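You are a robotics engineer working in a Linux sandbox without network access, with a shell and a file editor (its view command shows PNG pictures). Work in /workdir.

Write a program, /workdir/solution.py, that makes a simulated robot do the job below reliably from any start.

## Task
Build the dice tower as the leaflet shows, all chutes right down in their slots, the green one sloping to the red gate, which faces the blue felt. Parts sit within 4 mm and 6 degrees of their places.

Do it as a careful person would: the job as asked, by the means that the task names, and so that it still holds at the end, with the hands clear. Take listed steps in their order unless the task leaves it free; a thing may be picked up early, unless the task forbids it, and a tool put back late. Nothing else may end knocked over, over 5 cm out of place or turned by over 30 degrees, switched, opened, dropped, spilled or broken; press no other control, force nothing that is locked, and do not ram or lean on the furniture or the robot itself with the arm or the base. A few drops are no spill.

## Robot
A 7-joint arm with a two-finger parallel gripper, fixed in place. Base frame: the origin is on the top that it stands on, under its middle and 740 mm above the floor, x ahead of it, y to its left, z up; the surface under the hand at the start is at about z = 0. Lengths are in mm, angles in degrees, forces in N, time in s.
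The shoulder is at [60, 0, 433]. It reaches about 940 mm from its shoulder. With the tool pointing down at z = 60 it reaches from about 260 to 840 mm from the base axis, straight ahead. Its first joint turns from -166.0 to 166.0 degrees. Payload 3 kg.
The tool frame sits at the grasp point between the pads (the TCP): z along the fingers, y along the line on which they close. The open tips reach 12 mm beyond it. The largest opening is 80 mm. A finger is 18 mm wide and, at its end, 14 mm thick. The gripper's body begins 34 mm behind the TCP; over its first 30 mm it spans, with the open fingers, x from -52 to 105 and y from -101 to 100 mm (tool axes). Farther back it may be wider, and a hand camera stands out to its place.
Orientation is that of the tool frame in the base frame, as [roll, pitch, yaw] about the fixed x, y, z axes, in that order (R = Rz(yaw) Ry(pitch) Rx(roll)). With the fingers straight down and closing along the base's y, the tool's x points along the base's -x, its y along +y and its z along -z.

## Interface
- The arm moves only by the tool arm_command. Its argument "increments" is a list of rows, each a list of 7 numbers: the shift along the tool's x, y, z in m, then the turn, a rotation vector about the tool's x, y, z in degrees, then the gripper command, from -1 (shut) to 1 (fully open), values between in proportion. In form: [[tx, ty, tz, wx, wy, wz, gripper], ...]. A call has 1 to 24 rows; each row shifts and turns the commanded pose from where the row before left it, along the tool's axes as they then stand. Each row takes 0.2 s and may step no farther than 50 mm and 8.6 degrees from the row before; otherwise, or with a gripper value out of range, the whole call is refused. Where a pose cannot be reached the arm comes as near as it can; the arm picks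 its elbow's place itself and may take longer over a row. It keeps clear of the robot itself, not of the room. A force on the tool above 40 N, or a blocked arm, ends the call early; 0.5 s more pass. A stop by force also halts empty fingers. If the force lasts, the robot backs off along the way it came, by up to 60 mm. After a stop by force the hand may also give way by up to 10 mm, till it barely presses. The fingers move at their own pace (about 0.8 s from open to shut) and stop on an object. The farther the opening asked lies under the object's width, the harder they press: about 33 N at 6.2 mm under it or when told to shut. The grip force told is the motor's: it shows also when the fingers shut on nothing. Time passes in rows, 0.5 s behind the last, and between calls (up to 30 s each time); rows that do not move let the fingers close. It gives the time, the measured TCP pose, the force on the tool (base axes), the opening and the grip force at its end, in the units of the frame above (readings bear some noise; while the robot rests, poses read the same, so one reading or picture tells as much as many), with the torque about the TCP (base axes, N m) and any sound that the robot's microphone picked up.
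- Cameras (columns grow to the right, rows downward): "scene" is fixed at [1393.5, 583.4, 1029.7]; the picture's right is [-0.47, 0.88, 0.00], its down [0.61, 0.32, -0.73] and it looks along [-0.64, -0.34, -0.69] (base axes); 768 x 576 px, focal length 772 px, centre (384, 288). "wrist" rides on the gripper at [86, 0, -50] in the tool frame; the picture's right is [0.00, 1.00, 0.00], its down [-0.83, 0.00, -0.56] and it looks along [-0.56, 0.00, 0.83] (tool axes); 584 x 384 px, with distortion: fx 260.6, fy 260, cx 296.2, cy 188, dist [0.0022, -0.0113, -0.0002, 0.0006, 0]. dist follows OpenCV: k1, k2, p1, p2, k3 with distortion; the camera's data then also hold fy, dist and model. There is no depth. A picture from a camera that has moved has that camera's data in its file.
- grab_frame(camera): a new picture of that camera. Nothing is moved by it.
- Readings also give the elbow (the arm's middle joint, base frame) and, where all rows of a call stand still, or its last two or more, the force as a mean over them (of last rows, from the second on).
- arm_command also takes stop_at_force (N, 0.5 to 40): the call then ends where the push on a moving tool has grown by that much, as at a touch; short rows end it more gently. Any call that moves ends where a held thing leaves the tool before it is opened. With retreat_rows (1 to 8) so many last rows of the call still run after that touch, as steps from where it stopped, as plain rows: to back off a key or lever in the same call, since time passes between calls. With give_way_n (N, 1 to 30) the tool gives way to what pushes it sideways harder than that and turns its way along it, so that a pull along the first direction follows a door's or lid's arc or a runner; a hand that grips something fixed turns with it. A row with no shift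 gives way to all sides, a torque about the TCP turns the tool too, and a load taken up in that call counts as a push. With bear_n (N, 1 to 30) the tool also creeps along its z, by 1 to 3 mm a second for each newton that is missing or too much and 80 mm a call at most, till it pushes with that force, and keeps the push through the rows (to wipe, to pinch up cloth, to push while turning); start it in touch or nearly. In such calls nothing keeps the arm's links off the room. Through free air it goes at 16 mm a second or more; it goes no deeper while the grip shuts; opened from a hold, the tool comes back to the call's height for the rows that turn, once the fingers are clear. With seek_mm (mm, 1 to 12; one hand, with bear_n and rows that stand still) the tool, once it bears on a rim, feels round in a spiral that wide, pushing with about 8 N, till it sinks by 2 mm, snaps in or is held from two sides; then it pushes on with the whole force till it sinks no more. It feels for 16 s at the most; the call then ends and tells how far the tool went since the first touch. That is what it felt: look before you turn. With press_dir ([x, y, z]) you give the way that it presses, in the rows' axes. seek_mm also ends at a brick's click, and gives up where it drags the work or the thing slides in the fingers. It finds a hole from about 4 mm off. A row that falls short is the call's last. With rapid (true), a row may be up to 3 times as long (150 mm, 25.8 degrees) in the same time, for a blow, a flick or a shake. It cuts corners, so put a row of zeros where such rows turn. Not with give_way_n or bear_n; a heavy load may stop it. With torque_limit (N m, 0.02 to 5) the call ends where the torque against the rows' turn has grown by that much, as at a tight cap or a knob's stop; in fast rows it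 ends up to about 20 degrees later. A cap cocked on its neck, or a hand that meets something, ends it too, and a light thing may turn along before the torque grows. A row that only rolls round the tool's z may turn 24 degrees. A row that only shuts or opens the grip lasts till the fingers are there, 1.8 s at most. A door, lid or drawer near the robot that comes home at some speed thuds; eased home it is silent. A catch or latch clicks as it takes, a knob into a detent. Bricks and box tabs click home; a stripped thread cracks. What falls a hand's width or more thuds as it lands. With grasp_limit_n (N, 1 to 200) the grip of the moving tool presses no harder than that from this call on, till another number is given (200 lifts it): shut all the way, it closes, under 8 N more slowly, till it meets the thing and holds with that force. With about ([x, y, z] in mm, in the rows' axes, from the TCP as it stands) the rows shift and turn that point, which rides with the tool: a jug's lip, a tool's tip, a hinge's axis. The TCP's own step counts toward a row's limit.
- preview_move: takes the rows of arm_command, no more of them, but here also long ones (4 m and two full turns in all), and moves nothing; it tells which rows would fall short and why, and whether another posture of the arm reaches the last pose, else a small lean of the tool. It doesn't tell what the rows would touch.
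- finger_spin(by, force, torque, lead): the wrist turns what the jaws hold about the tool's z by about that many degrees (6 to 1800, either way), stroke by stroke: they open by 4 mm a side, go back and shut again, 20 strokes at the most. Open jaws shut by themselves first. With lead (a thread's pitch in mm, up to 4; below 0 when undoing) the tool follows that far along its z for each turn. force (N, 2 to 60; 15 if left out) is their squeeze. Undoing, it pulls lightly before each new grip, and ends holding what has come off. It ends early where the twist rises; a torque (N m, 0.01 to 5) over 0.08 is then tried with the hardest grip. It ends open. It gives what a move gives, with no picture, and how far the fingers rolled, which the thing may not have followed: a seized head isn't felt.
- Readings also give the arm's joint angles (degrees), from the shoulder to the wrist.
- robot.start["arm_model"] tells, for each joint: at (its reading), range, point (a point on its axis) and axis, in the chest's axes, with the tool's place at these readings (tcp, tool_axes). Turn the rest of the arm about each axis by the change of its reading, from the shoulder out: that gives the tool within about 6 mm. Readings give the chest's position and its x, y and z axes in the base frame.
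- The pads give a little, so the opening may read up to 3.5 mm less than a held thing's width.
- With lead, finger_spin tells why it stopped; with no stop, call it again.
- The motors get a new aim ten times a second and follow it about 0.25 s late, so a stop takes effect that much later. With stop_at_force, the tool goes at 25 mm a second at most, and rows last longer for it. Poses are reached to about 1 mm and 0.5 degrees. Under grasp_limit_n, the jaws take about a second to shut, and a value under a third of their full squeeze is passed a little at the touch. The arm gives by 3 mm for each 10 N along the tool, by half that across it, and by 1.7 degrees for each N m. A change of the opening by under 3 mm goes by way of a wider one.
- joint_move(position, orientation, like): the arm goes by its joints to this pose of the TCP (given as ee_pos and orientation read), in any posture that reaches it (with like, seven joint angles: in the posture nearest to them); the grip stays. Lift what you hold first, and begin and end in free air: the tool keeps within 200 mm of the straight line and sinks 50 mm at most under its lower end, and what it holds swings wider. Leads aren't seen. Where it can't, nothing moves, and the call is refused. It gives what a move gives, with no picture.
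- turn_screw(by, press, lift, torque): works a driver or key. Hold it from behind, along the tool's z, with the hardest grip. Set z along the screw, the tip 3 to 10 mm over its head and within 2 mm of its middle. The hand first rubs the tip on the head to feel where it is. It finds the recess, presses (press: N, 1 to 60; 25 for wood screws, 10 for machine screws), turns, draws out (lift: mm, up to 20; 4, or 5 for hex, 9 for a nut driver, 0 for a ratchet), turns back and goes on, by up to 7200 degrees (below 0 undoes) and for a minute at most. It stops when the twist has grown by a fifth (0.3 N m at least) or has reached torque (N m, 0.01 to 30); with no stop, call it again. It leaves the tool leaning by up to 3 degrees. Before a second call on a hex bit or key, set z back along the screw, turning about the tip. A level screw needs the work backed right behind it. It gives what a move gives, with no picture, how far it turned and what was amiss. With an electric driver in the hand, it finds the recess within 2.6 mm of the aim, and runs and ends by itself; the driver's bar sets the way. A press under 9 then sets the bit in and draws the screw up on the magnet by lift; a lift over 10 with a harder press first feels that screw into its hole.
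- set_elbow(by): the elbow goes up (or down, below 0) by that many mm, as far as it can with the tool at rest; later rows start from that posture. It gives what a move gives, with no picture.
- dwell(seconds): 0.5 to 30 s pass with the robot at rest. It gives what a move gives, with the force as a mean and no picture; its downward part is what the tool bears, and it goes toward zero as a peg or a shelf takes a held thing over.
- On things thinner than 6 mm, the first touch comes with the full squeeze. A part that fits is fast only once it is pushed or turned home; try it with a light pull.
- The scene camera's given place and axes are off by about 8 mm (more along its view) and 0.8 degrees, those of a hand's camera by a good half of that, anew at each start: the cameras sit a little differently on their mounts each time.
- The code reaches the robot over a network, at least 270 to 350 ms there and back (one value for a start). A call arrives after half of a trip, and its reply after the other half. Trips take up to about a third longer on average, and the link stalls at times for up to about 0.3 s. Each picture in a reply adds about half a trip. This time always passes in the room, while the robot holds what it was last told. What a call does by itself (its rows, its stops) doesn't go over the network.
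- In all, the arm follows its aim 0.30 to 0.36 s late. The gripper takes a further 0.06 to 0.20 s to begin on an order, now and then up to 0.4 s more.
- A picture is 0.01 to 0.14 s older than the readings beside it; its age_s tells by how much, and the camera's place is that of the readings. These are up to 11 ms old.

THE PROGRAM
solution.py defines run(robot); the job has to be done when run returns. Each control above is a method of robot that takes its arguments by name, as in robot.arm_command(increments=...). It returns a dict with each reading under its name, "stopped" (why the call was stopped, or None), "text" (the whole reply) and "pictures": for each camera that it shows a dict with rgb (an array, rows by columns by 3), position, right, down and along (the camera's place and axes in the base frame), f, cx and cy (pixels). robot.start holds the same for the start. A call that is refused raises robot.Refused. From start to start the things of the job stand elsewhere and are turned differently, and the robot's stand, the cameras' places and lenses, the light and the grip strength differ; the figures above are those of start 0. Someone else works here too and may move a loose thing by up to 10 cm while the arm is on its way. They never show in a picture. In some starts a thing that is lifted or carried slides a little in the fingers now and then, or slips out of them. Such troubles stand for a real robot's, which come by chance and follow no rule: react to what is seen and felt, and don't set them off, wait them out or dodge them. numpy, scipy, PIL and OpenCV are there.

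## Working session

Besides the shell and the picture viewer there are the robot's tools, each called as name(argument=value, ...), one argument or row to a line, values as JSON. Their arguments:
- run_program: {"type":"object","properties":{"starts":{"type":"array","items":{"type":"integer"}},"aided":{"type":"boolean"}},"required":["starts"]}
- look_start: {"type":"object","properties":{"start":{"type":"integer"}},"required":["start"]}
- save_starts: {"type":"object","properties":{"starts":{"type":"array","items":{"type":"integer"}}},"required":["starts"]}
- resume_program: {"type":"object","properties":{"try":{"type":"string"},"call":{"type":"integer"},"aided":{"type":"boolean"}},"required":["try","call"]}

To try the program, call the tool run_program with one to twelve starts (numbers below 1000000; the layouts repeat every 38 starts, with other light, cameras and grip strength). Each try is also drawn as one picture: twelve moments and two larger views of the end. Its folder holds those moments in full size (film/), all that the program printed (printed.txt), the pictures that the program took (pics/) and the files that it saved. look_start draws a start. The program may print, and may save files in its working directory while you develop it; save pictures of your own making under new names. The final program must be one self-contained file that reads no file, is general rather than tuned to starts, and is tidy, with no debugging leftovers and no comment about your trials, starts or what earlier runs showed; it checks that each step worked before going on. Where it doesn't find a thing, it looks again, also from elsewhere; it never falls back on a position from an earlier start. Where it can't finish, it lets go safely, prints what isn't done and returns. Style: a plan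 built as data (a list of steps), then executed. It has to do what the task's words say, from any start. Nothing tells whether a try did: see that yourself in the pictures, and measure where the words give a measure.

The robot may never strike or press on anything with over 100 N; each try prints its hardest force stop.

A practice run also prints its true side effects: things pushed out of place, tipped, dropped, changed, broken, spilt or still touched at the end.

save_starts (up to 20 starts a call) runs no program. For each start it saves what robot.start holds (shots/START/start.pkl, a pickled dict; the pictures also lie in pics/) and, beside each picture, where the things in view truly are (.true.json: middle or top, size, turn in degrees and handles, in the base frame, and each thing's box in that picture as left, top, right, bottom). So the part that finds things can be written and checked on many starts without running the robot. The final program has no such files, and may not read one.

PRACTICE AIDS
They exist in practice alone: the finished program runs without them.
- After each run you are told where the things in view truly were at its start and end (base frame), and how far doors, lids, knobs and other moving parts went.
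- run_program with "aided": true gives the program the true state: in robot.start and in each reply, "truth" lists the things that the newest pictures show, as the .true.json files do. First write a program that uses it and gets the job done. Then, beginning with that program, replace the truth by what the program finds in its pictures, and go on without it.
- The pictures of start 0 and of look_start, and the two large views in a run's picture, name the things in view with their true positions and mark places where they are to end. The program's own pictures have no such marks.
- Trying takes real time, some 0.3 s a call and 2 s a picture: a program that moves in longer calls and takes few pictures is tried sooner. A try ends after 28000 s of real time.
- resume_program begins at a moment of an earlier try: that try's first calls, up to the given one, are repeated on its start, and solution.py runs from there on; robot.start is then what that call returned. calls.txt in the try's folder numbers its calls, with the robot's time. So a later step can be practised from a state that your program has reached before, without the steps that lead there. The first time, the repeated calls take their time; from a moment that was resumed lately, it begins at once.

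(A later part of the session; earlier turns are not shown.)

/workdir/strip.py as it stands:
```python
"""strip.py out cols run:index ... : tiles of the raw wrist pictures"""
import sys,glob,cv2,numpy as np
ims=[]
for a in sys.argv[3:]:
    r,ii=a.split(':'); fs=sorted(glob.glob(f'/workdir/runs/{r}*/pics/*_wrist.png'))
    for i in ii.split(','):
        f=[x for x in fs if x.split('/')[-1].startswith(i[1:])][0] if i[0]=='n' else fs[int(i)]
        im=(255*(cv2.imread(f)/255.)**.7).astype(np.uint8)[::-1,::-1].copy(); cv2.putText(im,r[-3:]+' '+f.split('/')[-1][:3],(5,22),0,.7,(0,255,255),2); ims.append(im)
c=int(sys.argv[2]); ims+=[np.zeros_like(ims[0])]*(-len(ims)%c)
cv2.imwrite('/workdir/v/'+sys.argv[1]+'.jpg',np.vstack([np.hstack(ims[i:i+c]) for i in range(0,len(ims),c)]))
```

View /workdir/v/a.jpg

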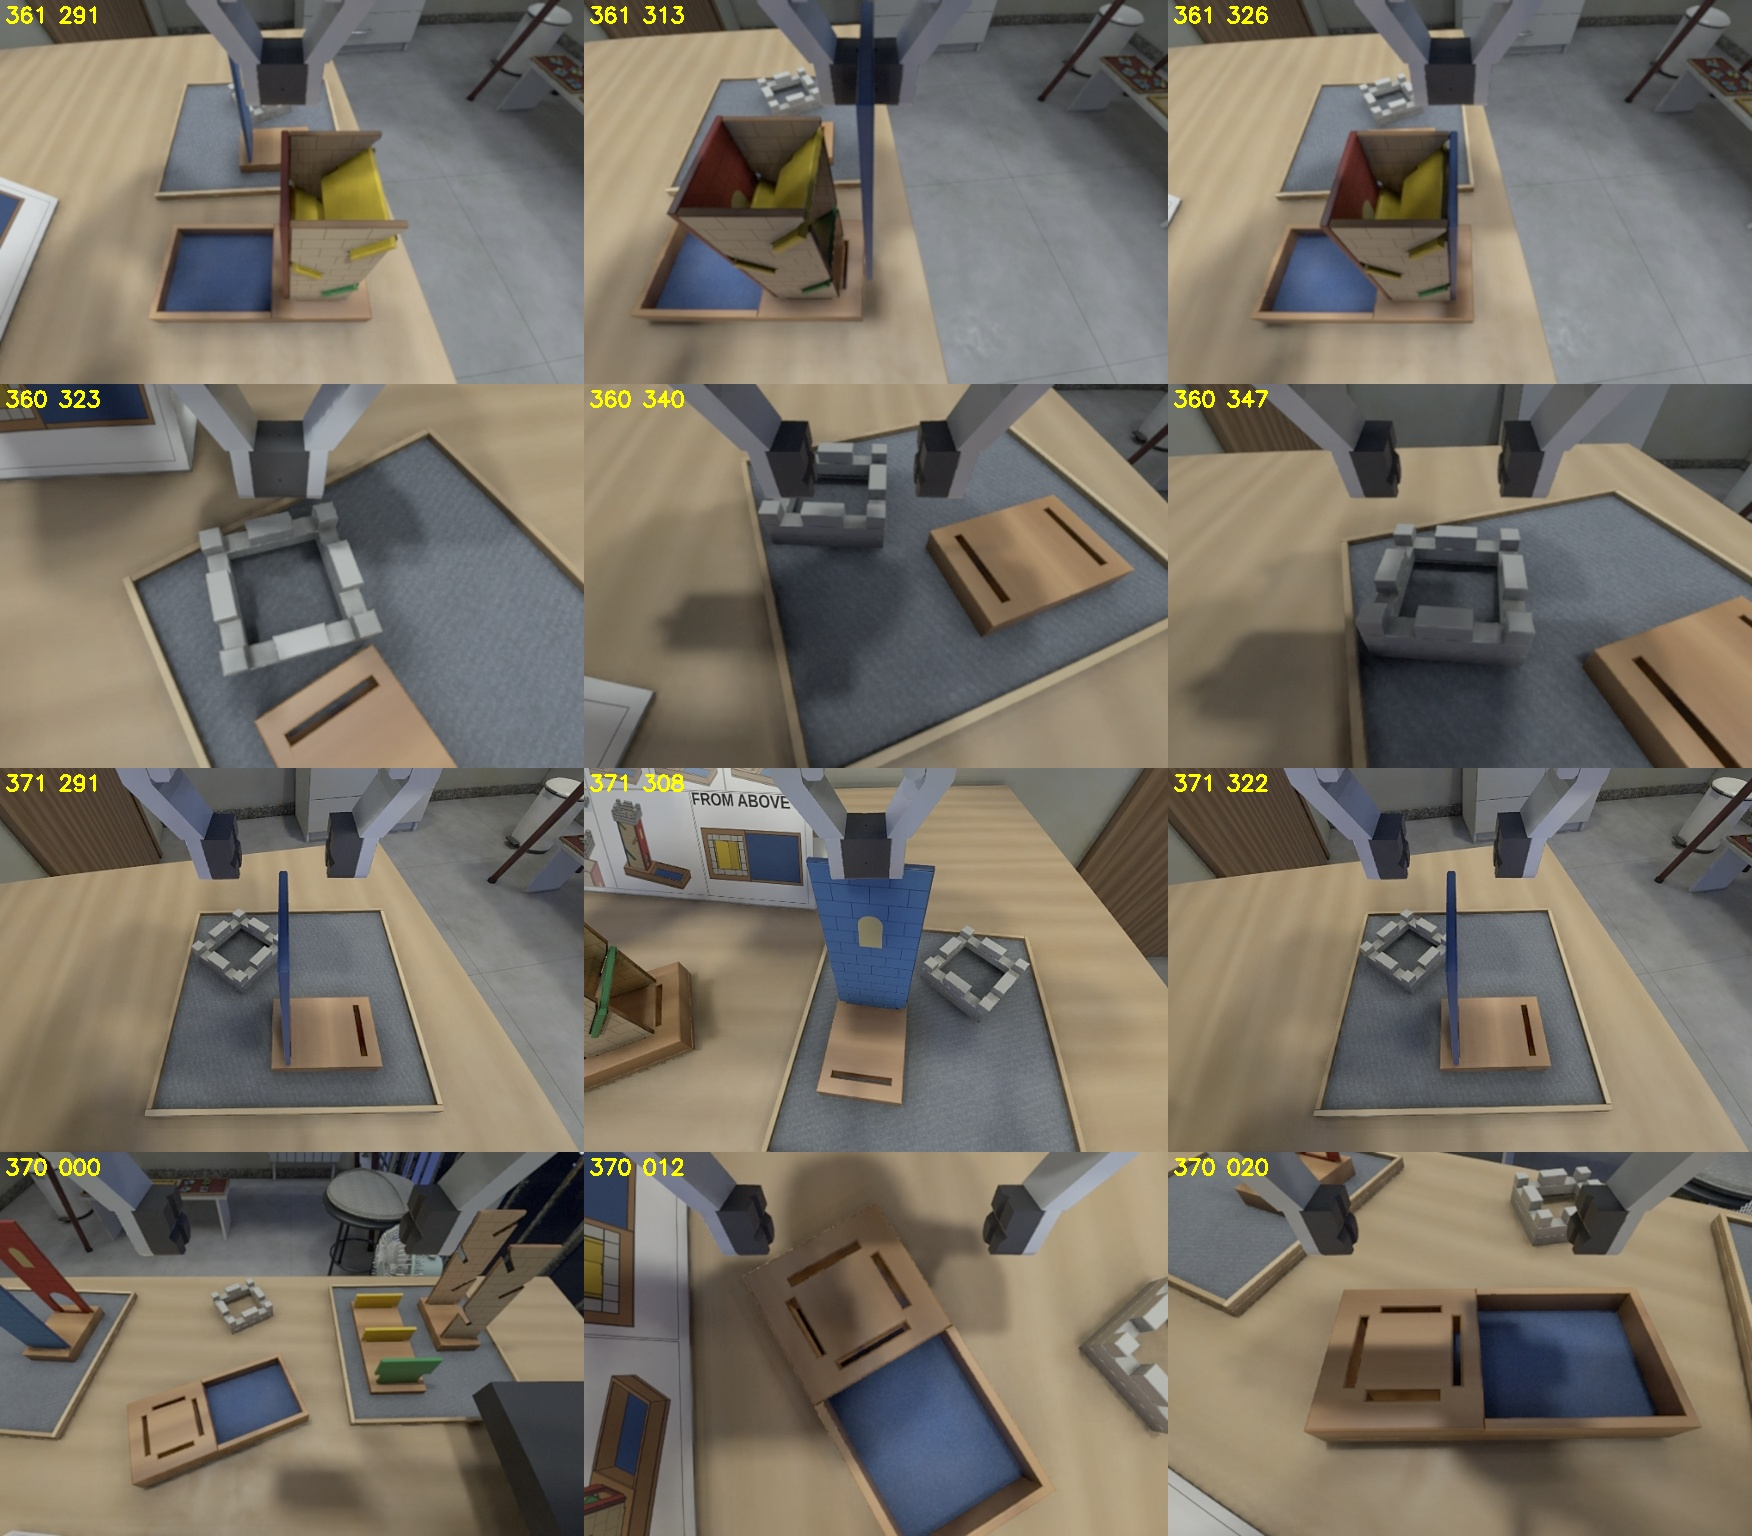

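run_program(
  starts=[372,373,374,375,376,377,378,379,380,381,382,383],
)

```text
start 372: the program ran to its end; ended at 626 s after 304 calls; force stops 0; side effects: none; picture: runs/050_start372/film.png
truly, at the start (base frame, mm): tower base middle [464.0, 426.0, 14.0], turned 1.0 degrees; long chute middle [750.0, 241.0, 42.0], turned -174.0 degrees; short chute middle [742.0, 310.0, 29.0], turned -174.0 degrees; short chute middle [735.0, 380.0, 29.0], turned -174.0 degrees; slotted side wall middle [844.0, 392.0, 95.0], turned -174.0 degrees; slotted side wall middle [852.0, 323.0, 95.0], turned 6.0 degrees; blue end wall middle [228.0, 320.0, 95.0], turned 177.0 degrees; red gate wall middle [232.0, 390.0, 95.0], turned 177.0 degrees; tower crown middle [115.0, 352.0, 23.0], turned -171.0 degrees; tower wall tray middle [173.0, 328.0, 13.0], turned 177.0 degrees
truly, at the end (base frame, mm): tower base middle [504.0, 407.0, 14.0], turned -12.0 degrees; long chute middle [450.0, 419.0, 58.0], turned -102.0 degrees; short chute middle [461.0, 416.0, 114.0], turned -102.0 degrees; short chute middle [441.0, 422.0, 155.0], turned -102.0 degrees; slotted side wall middle [457.0, 449.0, 96.0], turned -12.0 degrees; slotted side wall middle [444.0, 389.0, 96.0], turned -12.0 degrees; blue end wall middle [421.0, 425.0, 96.0], turned 78.0 degrees; red gate wall middle [481.0, 412.0, 96.0], turned 78.0 degrees; tower crown middle [451.0, 419.0, 188.0], turned 168.0 degrees; tower wall tray middle [173.0, 328.0, 13.0], turned 177.0 degrees; tower chute tray middle [796.0, 321.0, 13.0], turned -174.0 degrees; dice tower leaflet middle [474.0, 21.0, 133.0], turned -169.0 degrees
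The dice tower is built.

start 373: the program ran to its end; ended at 633 s after 308 calls; force stops 0; side effects: none; picture: runs/050_start373/film.png
truly, at the start (base frame, mm): tower base middle [481.0, 261.0, 14.0], turned -122.0 degrees; long chute middle [694.0, 199.0, 42.0], turned -173.0 degrees; short chute middle [685.0, 269.0, 29.0], turned -173.0 degrees; short chute middle [677.0, 338.0, 29.0], turned -173.0 degrees; slotted side wall middle [786.0, 352.0, 95.0], turned -173.0 degrees; slotted side wall middle [795.0, 283.0, 95.0], turned 7.0 degrees; blue end wall middle [129.0, 268.0, 95.0], turned 169.0 degrees; red gate wall middle [143.0, 336.0, 95.0], turned 169.0 degrees; tower crown middle [21.0, 314.0, 23.0], turned -179.0 degrees; dice tower leaflet middle [432.0, -39.0, 133.0], turned 178.0 degrees; tower chute tray middle [739.0, 281.0, 13.0], turned -173.0 degrees; tower wall tray middle [76.0, 283.0, 13.0], turned 169.0 degrees
truly, at the end (base frame, mm): tower base middle [480.0, 261.0, 14.0], turned -109.0 degrees; long chute middle [499.0, 313.0, 58.0], turned 161.0 degrees; short chute middle [495.0, 302.0, 114.0], turned 161.0 degrees; short chute middle [503.0, 322.0, 155.0], turned 161.0 degrees; slotted side wall middle [528.0, 302.0, 96.0], turned -109.0 degrees; slotted side wall middle [469.0, 323.0, 96.0], turned -109.0 degrees; blue end wall middle [509.0, 341.0, 96.0], turned 161.0 degrees; red gate wall middle [488.0, 283.0, 96.0], turned 161.0 degrees; tower crown middle [499.0, 313.0, 188.0], turned 71.0 degrees; tower chute tray middle [739.0, 282.0, 13.0], turned -173.0 degrees; dice tower leaflet middle [432.0, -39.0, 133.0], turned 178.0 degrees
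The dice tower is built.

start 374: the program ran to its end; ended at 594 s after 300 calls; force stops 0; side effects: none; picture: runs/050_start374/film.png
truly, at the start (base frame, mm): tower base middle [566.0, 137.0, 14.0], turned -52.0 degrees; long chute middle [344.0, -1.0, 42.0], turned 40.0 degrees; short chute middle [389.0, -55.0, 29.0], turned 40.0 degrees; short chute middle [434.0, -109.0, 29.0], turned 40.0 degrees; slotted side wall middle [349.0, -179.0, 95.0], turned 40.0 degrees; slotted side wall middle [304.0, -125.0, 95.0], turned -140.0 degrees; blue end wall middle [717.0, 322.0, 95.0], turned 58.0 degrees; red gate wall middle [776.0, 285.0, 95.0], turned 58.0 degrees; tower crown middle [780.0, 436.0, 23.0], turned 147.0 degrees; dice tower leaflet middle [318.0, 367.0, 133.0], turned 42.0 degrees
truly, at the end (base frame, mm): tower base middle [566.0, 137.0, 14.0], turned -52.0 degrees; long chute middle [531.0, 181.0, 58.0], turned 38.0 degrees; short chute middle [539.0, 173.0, 114.0], turned 38.0 degrees; short chute middle [525.0, 189.0, 155.0], turned -142.0 degrees; slotted side wall middle [556.0, 200.0, 96.0], turned -52.0 degrees; blue end wall middle [513.0, 205.0, 96.0], turned 38.0 degrees; red gate wall middle [551.0, 156.0, 96.0], turned 38.0 degrees; tower crown middle [533.0, 180.0, 188.0], turned -141.0 degrees; dice tower leaflet middle [318.0, 367.0, 133.0], turned 42.0 degrees; tower chute tray middle [348.0, -92.0, 13.0], turned 40.0 degrees; tower wall tray middle [751.0, 366.0, 13.0], turned 58.0 degrees
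The dice tower is built.

start 375: the program ran to its end; ended at 644 s after 321 calls; force stops 0; side effects: none; picture: runs/050_start375/film.png
truly, at the start (base frame, mm): tower base middle [467.0, 178.0, 14.0], turned -149.0 degrees; long chute middle [315.0, 39.0, 42.0], turned 43.0 degrees; short chute middle [363.0, -12.0, 29.0], turned 43.0 degrees; short chute middle [410.0, -63.0, 29.0], turned 43.0 degrees; slotted side wall middle [330.0, -138.0, 95.0], turned 43.0 degrees; slotted side wall middle [282.0, -87.0, 95.0], turned -137.0 degrees; blue end wall middle [752.0, 368.0, 95.0], turned 36.0 degrees; red gate wall middle [792.0, 311.0, 95.0], turned 36.0 degrees; tower crown middle [766.0, 463.0, 23.0], turned -41.0 degrees; dice tower leaflet middle [372.0, 410.0, 133.0], turned 45.0 degrees
truly, at the end (base frame, mm): tower base middle [468.0, 178.0, 14.0], turned -124.0 degrees; long chute middle [499.0, 225.0, 58.0], turned 146.0 degrees; short chute middle [505.0, 233.0, 155.0], turned 146.0 degrees; slotted side wall middle [524.0, 207.0, 96.0], turned -124.0 degrees; slotted side wall middle [473.0, 241.0, 96.0], turned -124.0 degrees; blue end wall middle [515.0, 250.0, 96.0], turned -34.0 degrees; red gate wall middle [481.0, 198.0, 96.0], turned -34.0 degrees; tower crown middle [498.0, 224.0, 188.0], turned 56.0 degrees; dice tower leaflet middle [372.0, 410.0, 133.0], turned 45.0 degrees; tower chute tray middle [326.0, -54.0, 13.0], turned 43.0 degrees
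The dice tower is built.

start 376: the program ran to its end; ended at 596 s after 301 calls; force stops 0; side effects: none; picture: runs/050_start376/film.png
truly, at the start (base frame, mm): tower base middle [466.0, 388.0, 14.0], turned 147.0 degrees; long chute middle [756.0, 232.0, 42.0], turned -164.0 degrees; short chute middle [738.0, 299.0, 29.0], turned -164.0 degrees; short chute middle [719.0, 367.0, 29.0], turned -164.0 degrees; slotted side wall middle [825.0, 397.0, 95.0], turned -164.0 degrees; slotted side wall middle [844.0, 329.0, 95.0], turned 16.0 degrees; blue end wall middle [227.0, 339.0, 95.0], turned -170.0 degrees; red gate wall middle [215.0, 408.0, 95.0], turned -170.0 degrees; tower crown middle [109.0, 344.0, 23.0], turned -158.0 degrees; dice tower leaflet middle [498.0, 10.0, 133.0], turned -169.0 degrees
truly, at the end (base frame, mm): tower base middle [466.0, 388.0, 14.0], turned 147.0 degrees; long chute middle [513.0, 357.0, 58.0], turned -123.0 degrees; short chute middle [503.0, 363.0, 114.0], turned -123.0 degrees; short chute middle [520.0, 351.0, 155.0], turned -123.0 degrees; slotted side wall middle [495.0, 332.0, 96.0], turned 147.0 degrees; blue end wall middle [538.0, 341.0, 96.0], turned -123.0 degrees; red gate wall middle [486.0, 374.0, 96.0], turned -123.0 degrees; tower crown middle [512.0, 357.0, 188.0], turned 147.0 degrees; tower chute tray middle [789.0, 319.0, 13.0], turned -164.0 degrees; dice tower leaflet middle [498.0, 10.0, 133.0], turned -169.0 degrees; tower wall tray middle [172.0, 335.0, 13.0], turned -170.0 degrees
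The dice tower is built.

start 377: the program ran to its end; ended at 602 s after 294 calls; force stops 0; side effects: none; picture: runs/050_start377/film.png
truly, at the start (base frame, mm): tower base middle [279.0, 421.0, 14.0], turned 90.0 degrees; long chute middle [263.0, 165.0, 42.0], turned 101.0 degrees; short chute middle [332.0, 178.0, 29.0], turned 101.0 degrees; short chute middle [401.0, 191.0, 29.0], turned 101.0 degrees; slotted side wall middle [421.0, 83.0, 95.0], turned 101.0 degrees; slotted side wall middle [353.0, 70.0, 95.0], turned -79.0 degrees; blue end wall middle [346.0, 704.0, 95.0], turned 99.0 degrees; red gate wall middle [415.0, 715.0, 95.0], turned 99.0 degrees; tower crown middle [330.0, 793.0, 23.0], turned -86.0 degrees; tower chute tray middle [347.0, 125.0, 13.0], turned 101.0 degrees
truly, at the end (base frame, mm): tower base middle [279.0, 421.0, 14.0], turned 90.0 degrees; long chute middle [278.0, 365.0, 58.0], turned 0.0 degrees; short chute middle [279.0, 356.0, 155.0], turned 0.0 degrees; slotted side wall middle [248.0, 366.0, 96.0], turned 90.0 degrees; slotted side wall middle [310.0, 367.0, 96.0], turned 90.0 degrees; blue end wall middle [279.0, 336.0, 96.0], turned 1.0 degrees; red gate wall middle [279.0, 397.0, 96.0], turned -180.0 degrees; tower crown middle [279.0, 367.0, 188.0], turned 1.0 degrees; tower chute tray middle [348.0, 125.0, 13.0], turned 101.0 degrees; dice tower leaflet middle [12.0, 458.0, 133.0], turned 95.0 degrees
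The dice tower is built.

start 378: the program ran to its end; ended at 689 s after 323 calls; force stops 0; side effects: none; picture: runs/050_start378/film.png
truly, at the start (base frame, mm): tower base middle [517.0, 200.0, 14.0], turned -139.0 degrees; long chute middle [322.0, 7.0, 42.0], turned 30.0 degrees; short chute middle [357.0, -54.0, 29.0], turned 30.0 degrees; short chute middle [392.0, -114.0, 29.0], turned 30.0 degrees; slotted side wall middle [296.0, -169.0, 95.0], turned 30.0 degrees; slotted side wall middle [261.0, -109.0, 95.0], turned -150.0 degrees; blue end wall middle [713.0, 327.0, 95.0], turned 40.0 degrees; red gate wall middle [758.0, 273.0, 95.0], turned 40.0 degrees; tower crown middle [759.0, 428.0, 23.0], turned 14.0 degrees; dice tower leaflet middle [321.0, 353.0, 133.0], turned 40.0 degrees
truly, at the end (base frame, mm): tower base middle [502.0, 186.0, 14.0], turned -126.0 degrees; long chute middle [535.0, 232.0, 58.0], turned 144.0 degrees; short chute middle [529.0, 221.0, 114.0], turned -36.0 degrees; short chute middle [541.0, 239.0, 155.0], turned 144.0 degrees; slotted side wall middle [560.0, 212.0, 96.0], turned -126.0 degrees; slotted side wall middle [510.0, 248.0, 96.0], turned -126.0 degrees; blue end wall middle [553.0, 255.0, 96.0], turned -36.0 degrees; red gate wall middle [517.0, 206.0, 96.0], turned -36.0 degrees; tower crown middle [536.0, 231.0, 188.0], turned 54.0 degrees; dice tower leaflet middle [321.0, 353.0, 133.0], turned 40.0 degrees; tower wall tray middle [759.0, 358.0, 13.0], turned 40.0 degrees
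The dice tower is built.

start 379: the program ran to its end; ended at 926 s after 422 calls; force stops 0; side effects: none; picture: runs/050_start379/film.png
truly, at the start (base frame, mm): tower base middle [545.0, 116.0, 14.0], turned 79.0 degrees; long chute middle [334.0, -15.0, 42.0], turned 45.0 degrees; short chute middle [383.0, -65.0, 29.0], turned 45.0 degrees; short chute middle [432.0, -115.0, 29.0], turned 45.0 degrees; slotted side wall middle [354.0, -192.0, 95.0], turned 45.0 degrees; slotted side wall middle [305.0, -142.0, 95.0], turned -135.0 degrees; blue end wall middle [716.0, 338.0, 95.0], turned 47.0 degrees; red gate wall middle [767.0, 291.0, 95.0], turned 47.0 degrees; tower crown middle [785.0, 422.0, 23.0], turned 41.0 degrees; dice tower leaflet middle [310.0, 335.0, 133.0], turned 49.0 degrees; tower chute tray middle [348.0, -107.0, 13.0], turned 45.0 degrees
truly, at the end (base frame, mm): tower base middle [545.0, 116.0, 14.0], turned 79.0 degrees; short chute middle [536.0, 73.0, 114.0], turned -11.0 degrees; short chute middle [532.0, 52.0, 155.0], turned -11.0 degrees; slotted side wall middle [504.0, 68.0, 96.0], turned 79.0 degrees; slotted side wall middle [564.0, 56.0, 96.0], turned 79.0 degrees; blue end wall middle [528.0, 32.0, 96.0], turned -11.0 degrees; red gate wall middle [540.0, 92.0, 96.0], turned -11.0 degrees; tower crown middle [534.0, 63.0, 188.0], turned 169.0 degrees; tower chute tray middle [348.0, -108.0, 13.0], turned 45.0 degrees; dice tower leaflet middle [310.0, 335.0, 133.0], turned 49.0 degrees
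Trying to stand the red gate wall: the arm was stopped (the held thing left the tool; the commanded pose is now the measured one).
Trying to stand the red gate wall: the red wall does not stand ready.
The dice tower is built.

start 380: the program ran to its end; ended at 646 s after 316 calls; force stops 0; side effects: none; picture: runs/050_start380/film.png
truly, at the start (base frame, mm): tower base middle [548.0, 135.0, 14.0], turned -145.0 degrees; short chute middle [359.0, -43.0, 29.0], turned 43.0 degrees; short chute middle [406.0, -94.0, 29.0], turned 43.0 degrees; slotted side wall middle [326.0, -169.0, 95.0], turned 43.0 degrees; slotted side wall middle [278.0, -117.0, 95.0], turned -137.0 degrees; blue end wall middle [725.0, 281.0, 95.0], turned 52.0 degrees; red gate wall middle [779.0, 238.0, 95.0], turned 52.0 degrees; tower crown middle [843.0, 325.0, 23.0], turned 73.0 degrees; tower chute tray middle [322.0, -84.0, 13.0], turned 43.0 degrees
truly, at the end (base frame, mm): tower base middle [548.0, 135.0, 14.0], turned -118.0 degrees; long chute middle [575.0, 185.0, 58.0], turned -28.0 degrees; short chute middle [568.0, 175.0, 114.0], turned -28.0 degrees; short chute middle [578.0, 194.0, 155.0], turned 152.0 degrees; slotted side wall middle [601.0, 169.0, 96.0], turned -118.0 degrees; slotted side wall middle [547.0, 199.0, 96.0], turned -118.0 degrees; blue end wall middle [589.0, 211.0, 96.0], turned -29.0 degrees; red gate wall middle [560.0, 157.0, 96.0], turned -28.0 degrees; tower crown middle [574.0, 184.0, 188.0], turned -29.0 degrees; dice tower leaflet middle [306.0, 338.0, 133.0], turned 55.0 degrees; tower wall tray middle [763.0, 321.0, 13.0], turned 52.0 degrees; tower chute tray middle [321.0, -83.0, 13.0], turned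 43.0 degrees
The dice tower is built.

start 381: the program ran to its end; ended at 611 s after 303 calls; force stops 0; side effects: none; picture: runs/050_start381/film.png
truly, at the start (base frame, mm): tower base middle [442.0, 276.0, 14.0], turned 122.0 degrees; long chute middle [744.0, 234.0, 42.0], turned -161.0 degrees; short chute middle [721.0, 301.0, 29.0], turned -161.0 degrees; short chute middle [698.0, 367.0, 29.0], turned -161.0 degrees; slotted side wall middle [802.0, 403.0, 95.0], turned -161.0 degrees; slotted side wall middle [825.0, 337.0, 95.0], turned 19.0 degrees; blue end wall middle [210.0, 357.0, 95.0], turned -176.0 degrees; red gate wall middle [206.0, 427.0, 95.0], turned -176.0 degrees; tower crown middle [88.0, 369.0, 23.0], turned 121.0 degrees; tower wall tray middle [155.0, 358.0, 13.0], turned -176.0 degrees
truly, at the end (base frame, mm): tower base middle [441.0, 275.0, 14.0], turned 135.0 degrees; long chute middle [481.0, 236.0, 58.0], turned -135.0 degrees; short chute middle [472.0, 244.0, 114.0], turned -135.0 degrees; short chute middle [488.0, 230.0, 155.0], turned -135.0 degrees; slotted side wall middle [458.0, 215.0, 96.0], turned 135.0 degrees; slotted side wall middle [502.0, 259.0, 96.0], turned 135.0 degrees; blue end wall middle [502.0, 215.0, 96.0], turned 45.0 degrees; red gate wall middle [458.0, 258.0, 96.0], turned -135.0 degrees; tower crown middle [481.0, 236.0, 188.0], turned 45.0 degrees; dice tower leaflet middle [491.0, 15.0, 133.0], turned -178.0 degrees; tower chute tray middle [772.0, 323.0, 13.0], turned -161.0 degrees; tower wall tray middle [155.0, 358.0, 13.0], turned -176.0 degrees
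The dice tower is built.

start 382: the program ran to its end; ended at 639 s after 312 calls; force stops 0; side effects: none; picture: runs/050_start382/film.png
truly, at the start (base frame, mm): tower base middle [530.0, 179.0, 14.0], turned 31.0 degrees; long chute middle [396.0, 9.0, 42.0], turned 43.0 degrees; short chute middle [443.0, -42.0, 29.0], turned 43.0 degrees; short chute middle [491.0, -94.0, 29.0], turned 43.0 degrees; slotted side wall middle [410.0, -168.0, 95.0], turned 43.0 degrees; slotted side wall middle [362.0, -117.0, 95.0], turned -137.0 degrees; blue end wall middle [806.0, 325.0, 95.0], turned 63.0 degrees; red gate wall middle [868.0, 292.0, 95.0], turned 63.0 degrees; tower crown middle [671.0, 74.0, 15.0], turned 20.0 degrees; dice tower leaflet middle [365.0, 363.0, 133.0], turned 46.0 degrees
truly, at the end (base frame, mm): tower base middle [531.0, 180.0, 14.0], turned 57.0 degrees; long chute middle [499.0, 133.0, 58.0], turned -33.0 degrees; short chute middle [505.0, 143.0, 114.0], turned 147.0 degrees; short chute middle [495.0, 125.0, 155.0], turned -33.0 degrees; slotted side wall middle [474.0, 151.0, 96.0], turned 57.0 degrees; slotted side wall middle [526.0, 117.0, 96.0], turned 57.0 degrees; blue end wall middle [483.0, 108.0, 96.0], turned 147.0 degrees; red gate wall middle [517.0, 160.0, 96.0], turned 147.0 degrees; tower crown middle [500.0, 134.0, 188.0], turned 57.0 degrees; dice tower leaflet middle [365.0, 363.0, 133.0], turned 46.0 degrees; tower chute tray middle [407.0, -84.0, 13.0], turned 42.0 degrees
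The dice tower is built.

start 383: the program ran to its end; ended at 602 s after 300 calls; force stops 0; side effects: none; picture: runs/050_start383/film.png
truly, at the start (base frame, mm): tower base middle [381.0, -416.0, 14.0], turned 180.0 degrees; long chute middle [128.0, -307.0, 42.0], turned 0.0 degrees; short chute middle [129.0, -377.0, 29.0], turned 0.0 degrees; short chute middle [129.0, -447.0, 29.0], turned 0.0 degrees; slotted side wall middle [19.0, -448.0, 95.0], turned 0.0 degrees; slotted side wall middle [19.0, -378.0, 95.0], turned -180.0 degrees; blue end wall middle [632.0, -415.0, 95.0], turned 11.0 degrees; red gate wall middle [645.0, -484.0, 95.0], turned 11.0 degrees; tower crown middle [743.0, -380.0, 23.0], turned -79.0 degrees; dice tower leaflet middle [399.0, -57.0, 133.0], turned 19.0 degrees; tower wall tray middle [687.0, -410.0, 13.0], turned 11.0 degrees
truly, at the end (base frame, mm): tower base middle [380.0, -395.0, 14.0], turned -167.0 degrees; long chute middle [435.0, -382.0, 58.0], turned 103.0 degrees; short chute middle [423.0, -387.0, 114.0], turned -77.0 degrees; short chute middle [444.0, -380.0, 155.0], turned 103.0 degrees; slotted side wall middle [440.0, -414.0, 96.0], turned -167.0 degrees; slotted side wall middle [427.0, -353.0, 96.0], turned -167.0 degrees; blue end wall middle [464.0, -376.0, 96.0], turned -77.0 degrees; red gate wall middle [404.0, -390.0, 96.0], turned -77.0 degrees; tower crown middle [434.0, -384.0, 188.0], turned -77.0 degrees; dice tower leaflet middle [399.0, -57.0, 133.0], turned 19.0 degrees; tower wall tray middle [687.0, -410.0, 13.0], turned 11.0 degrees; tower chute tray middle [74.0, -380.0, 13.0], turned 1.0 degrees
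The dice tower is built.
```

```bash
cd /workdir && python3 strip.py a 3 050_start374:-17 050_start375:-17 050_start376:-17 050_start377:-17 050_start379:-17,-15,-10,-8,-20
```

```text
(no output)
```

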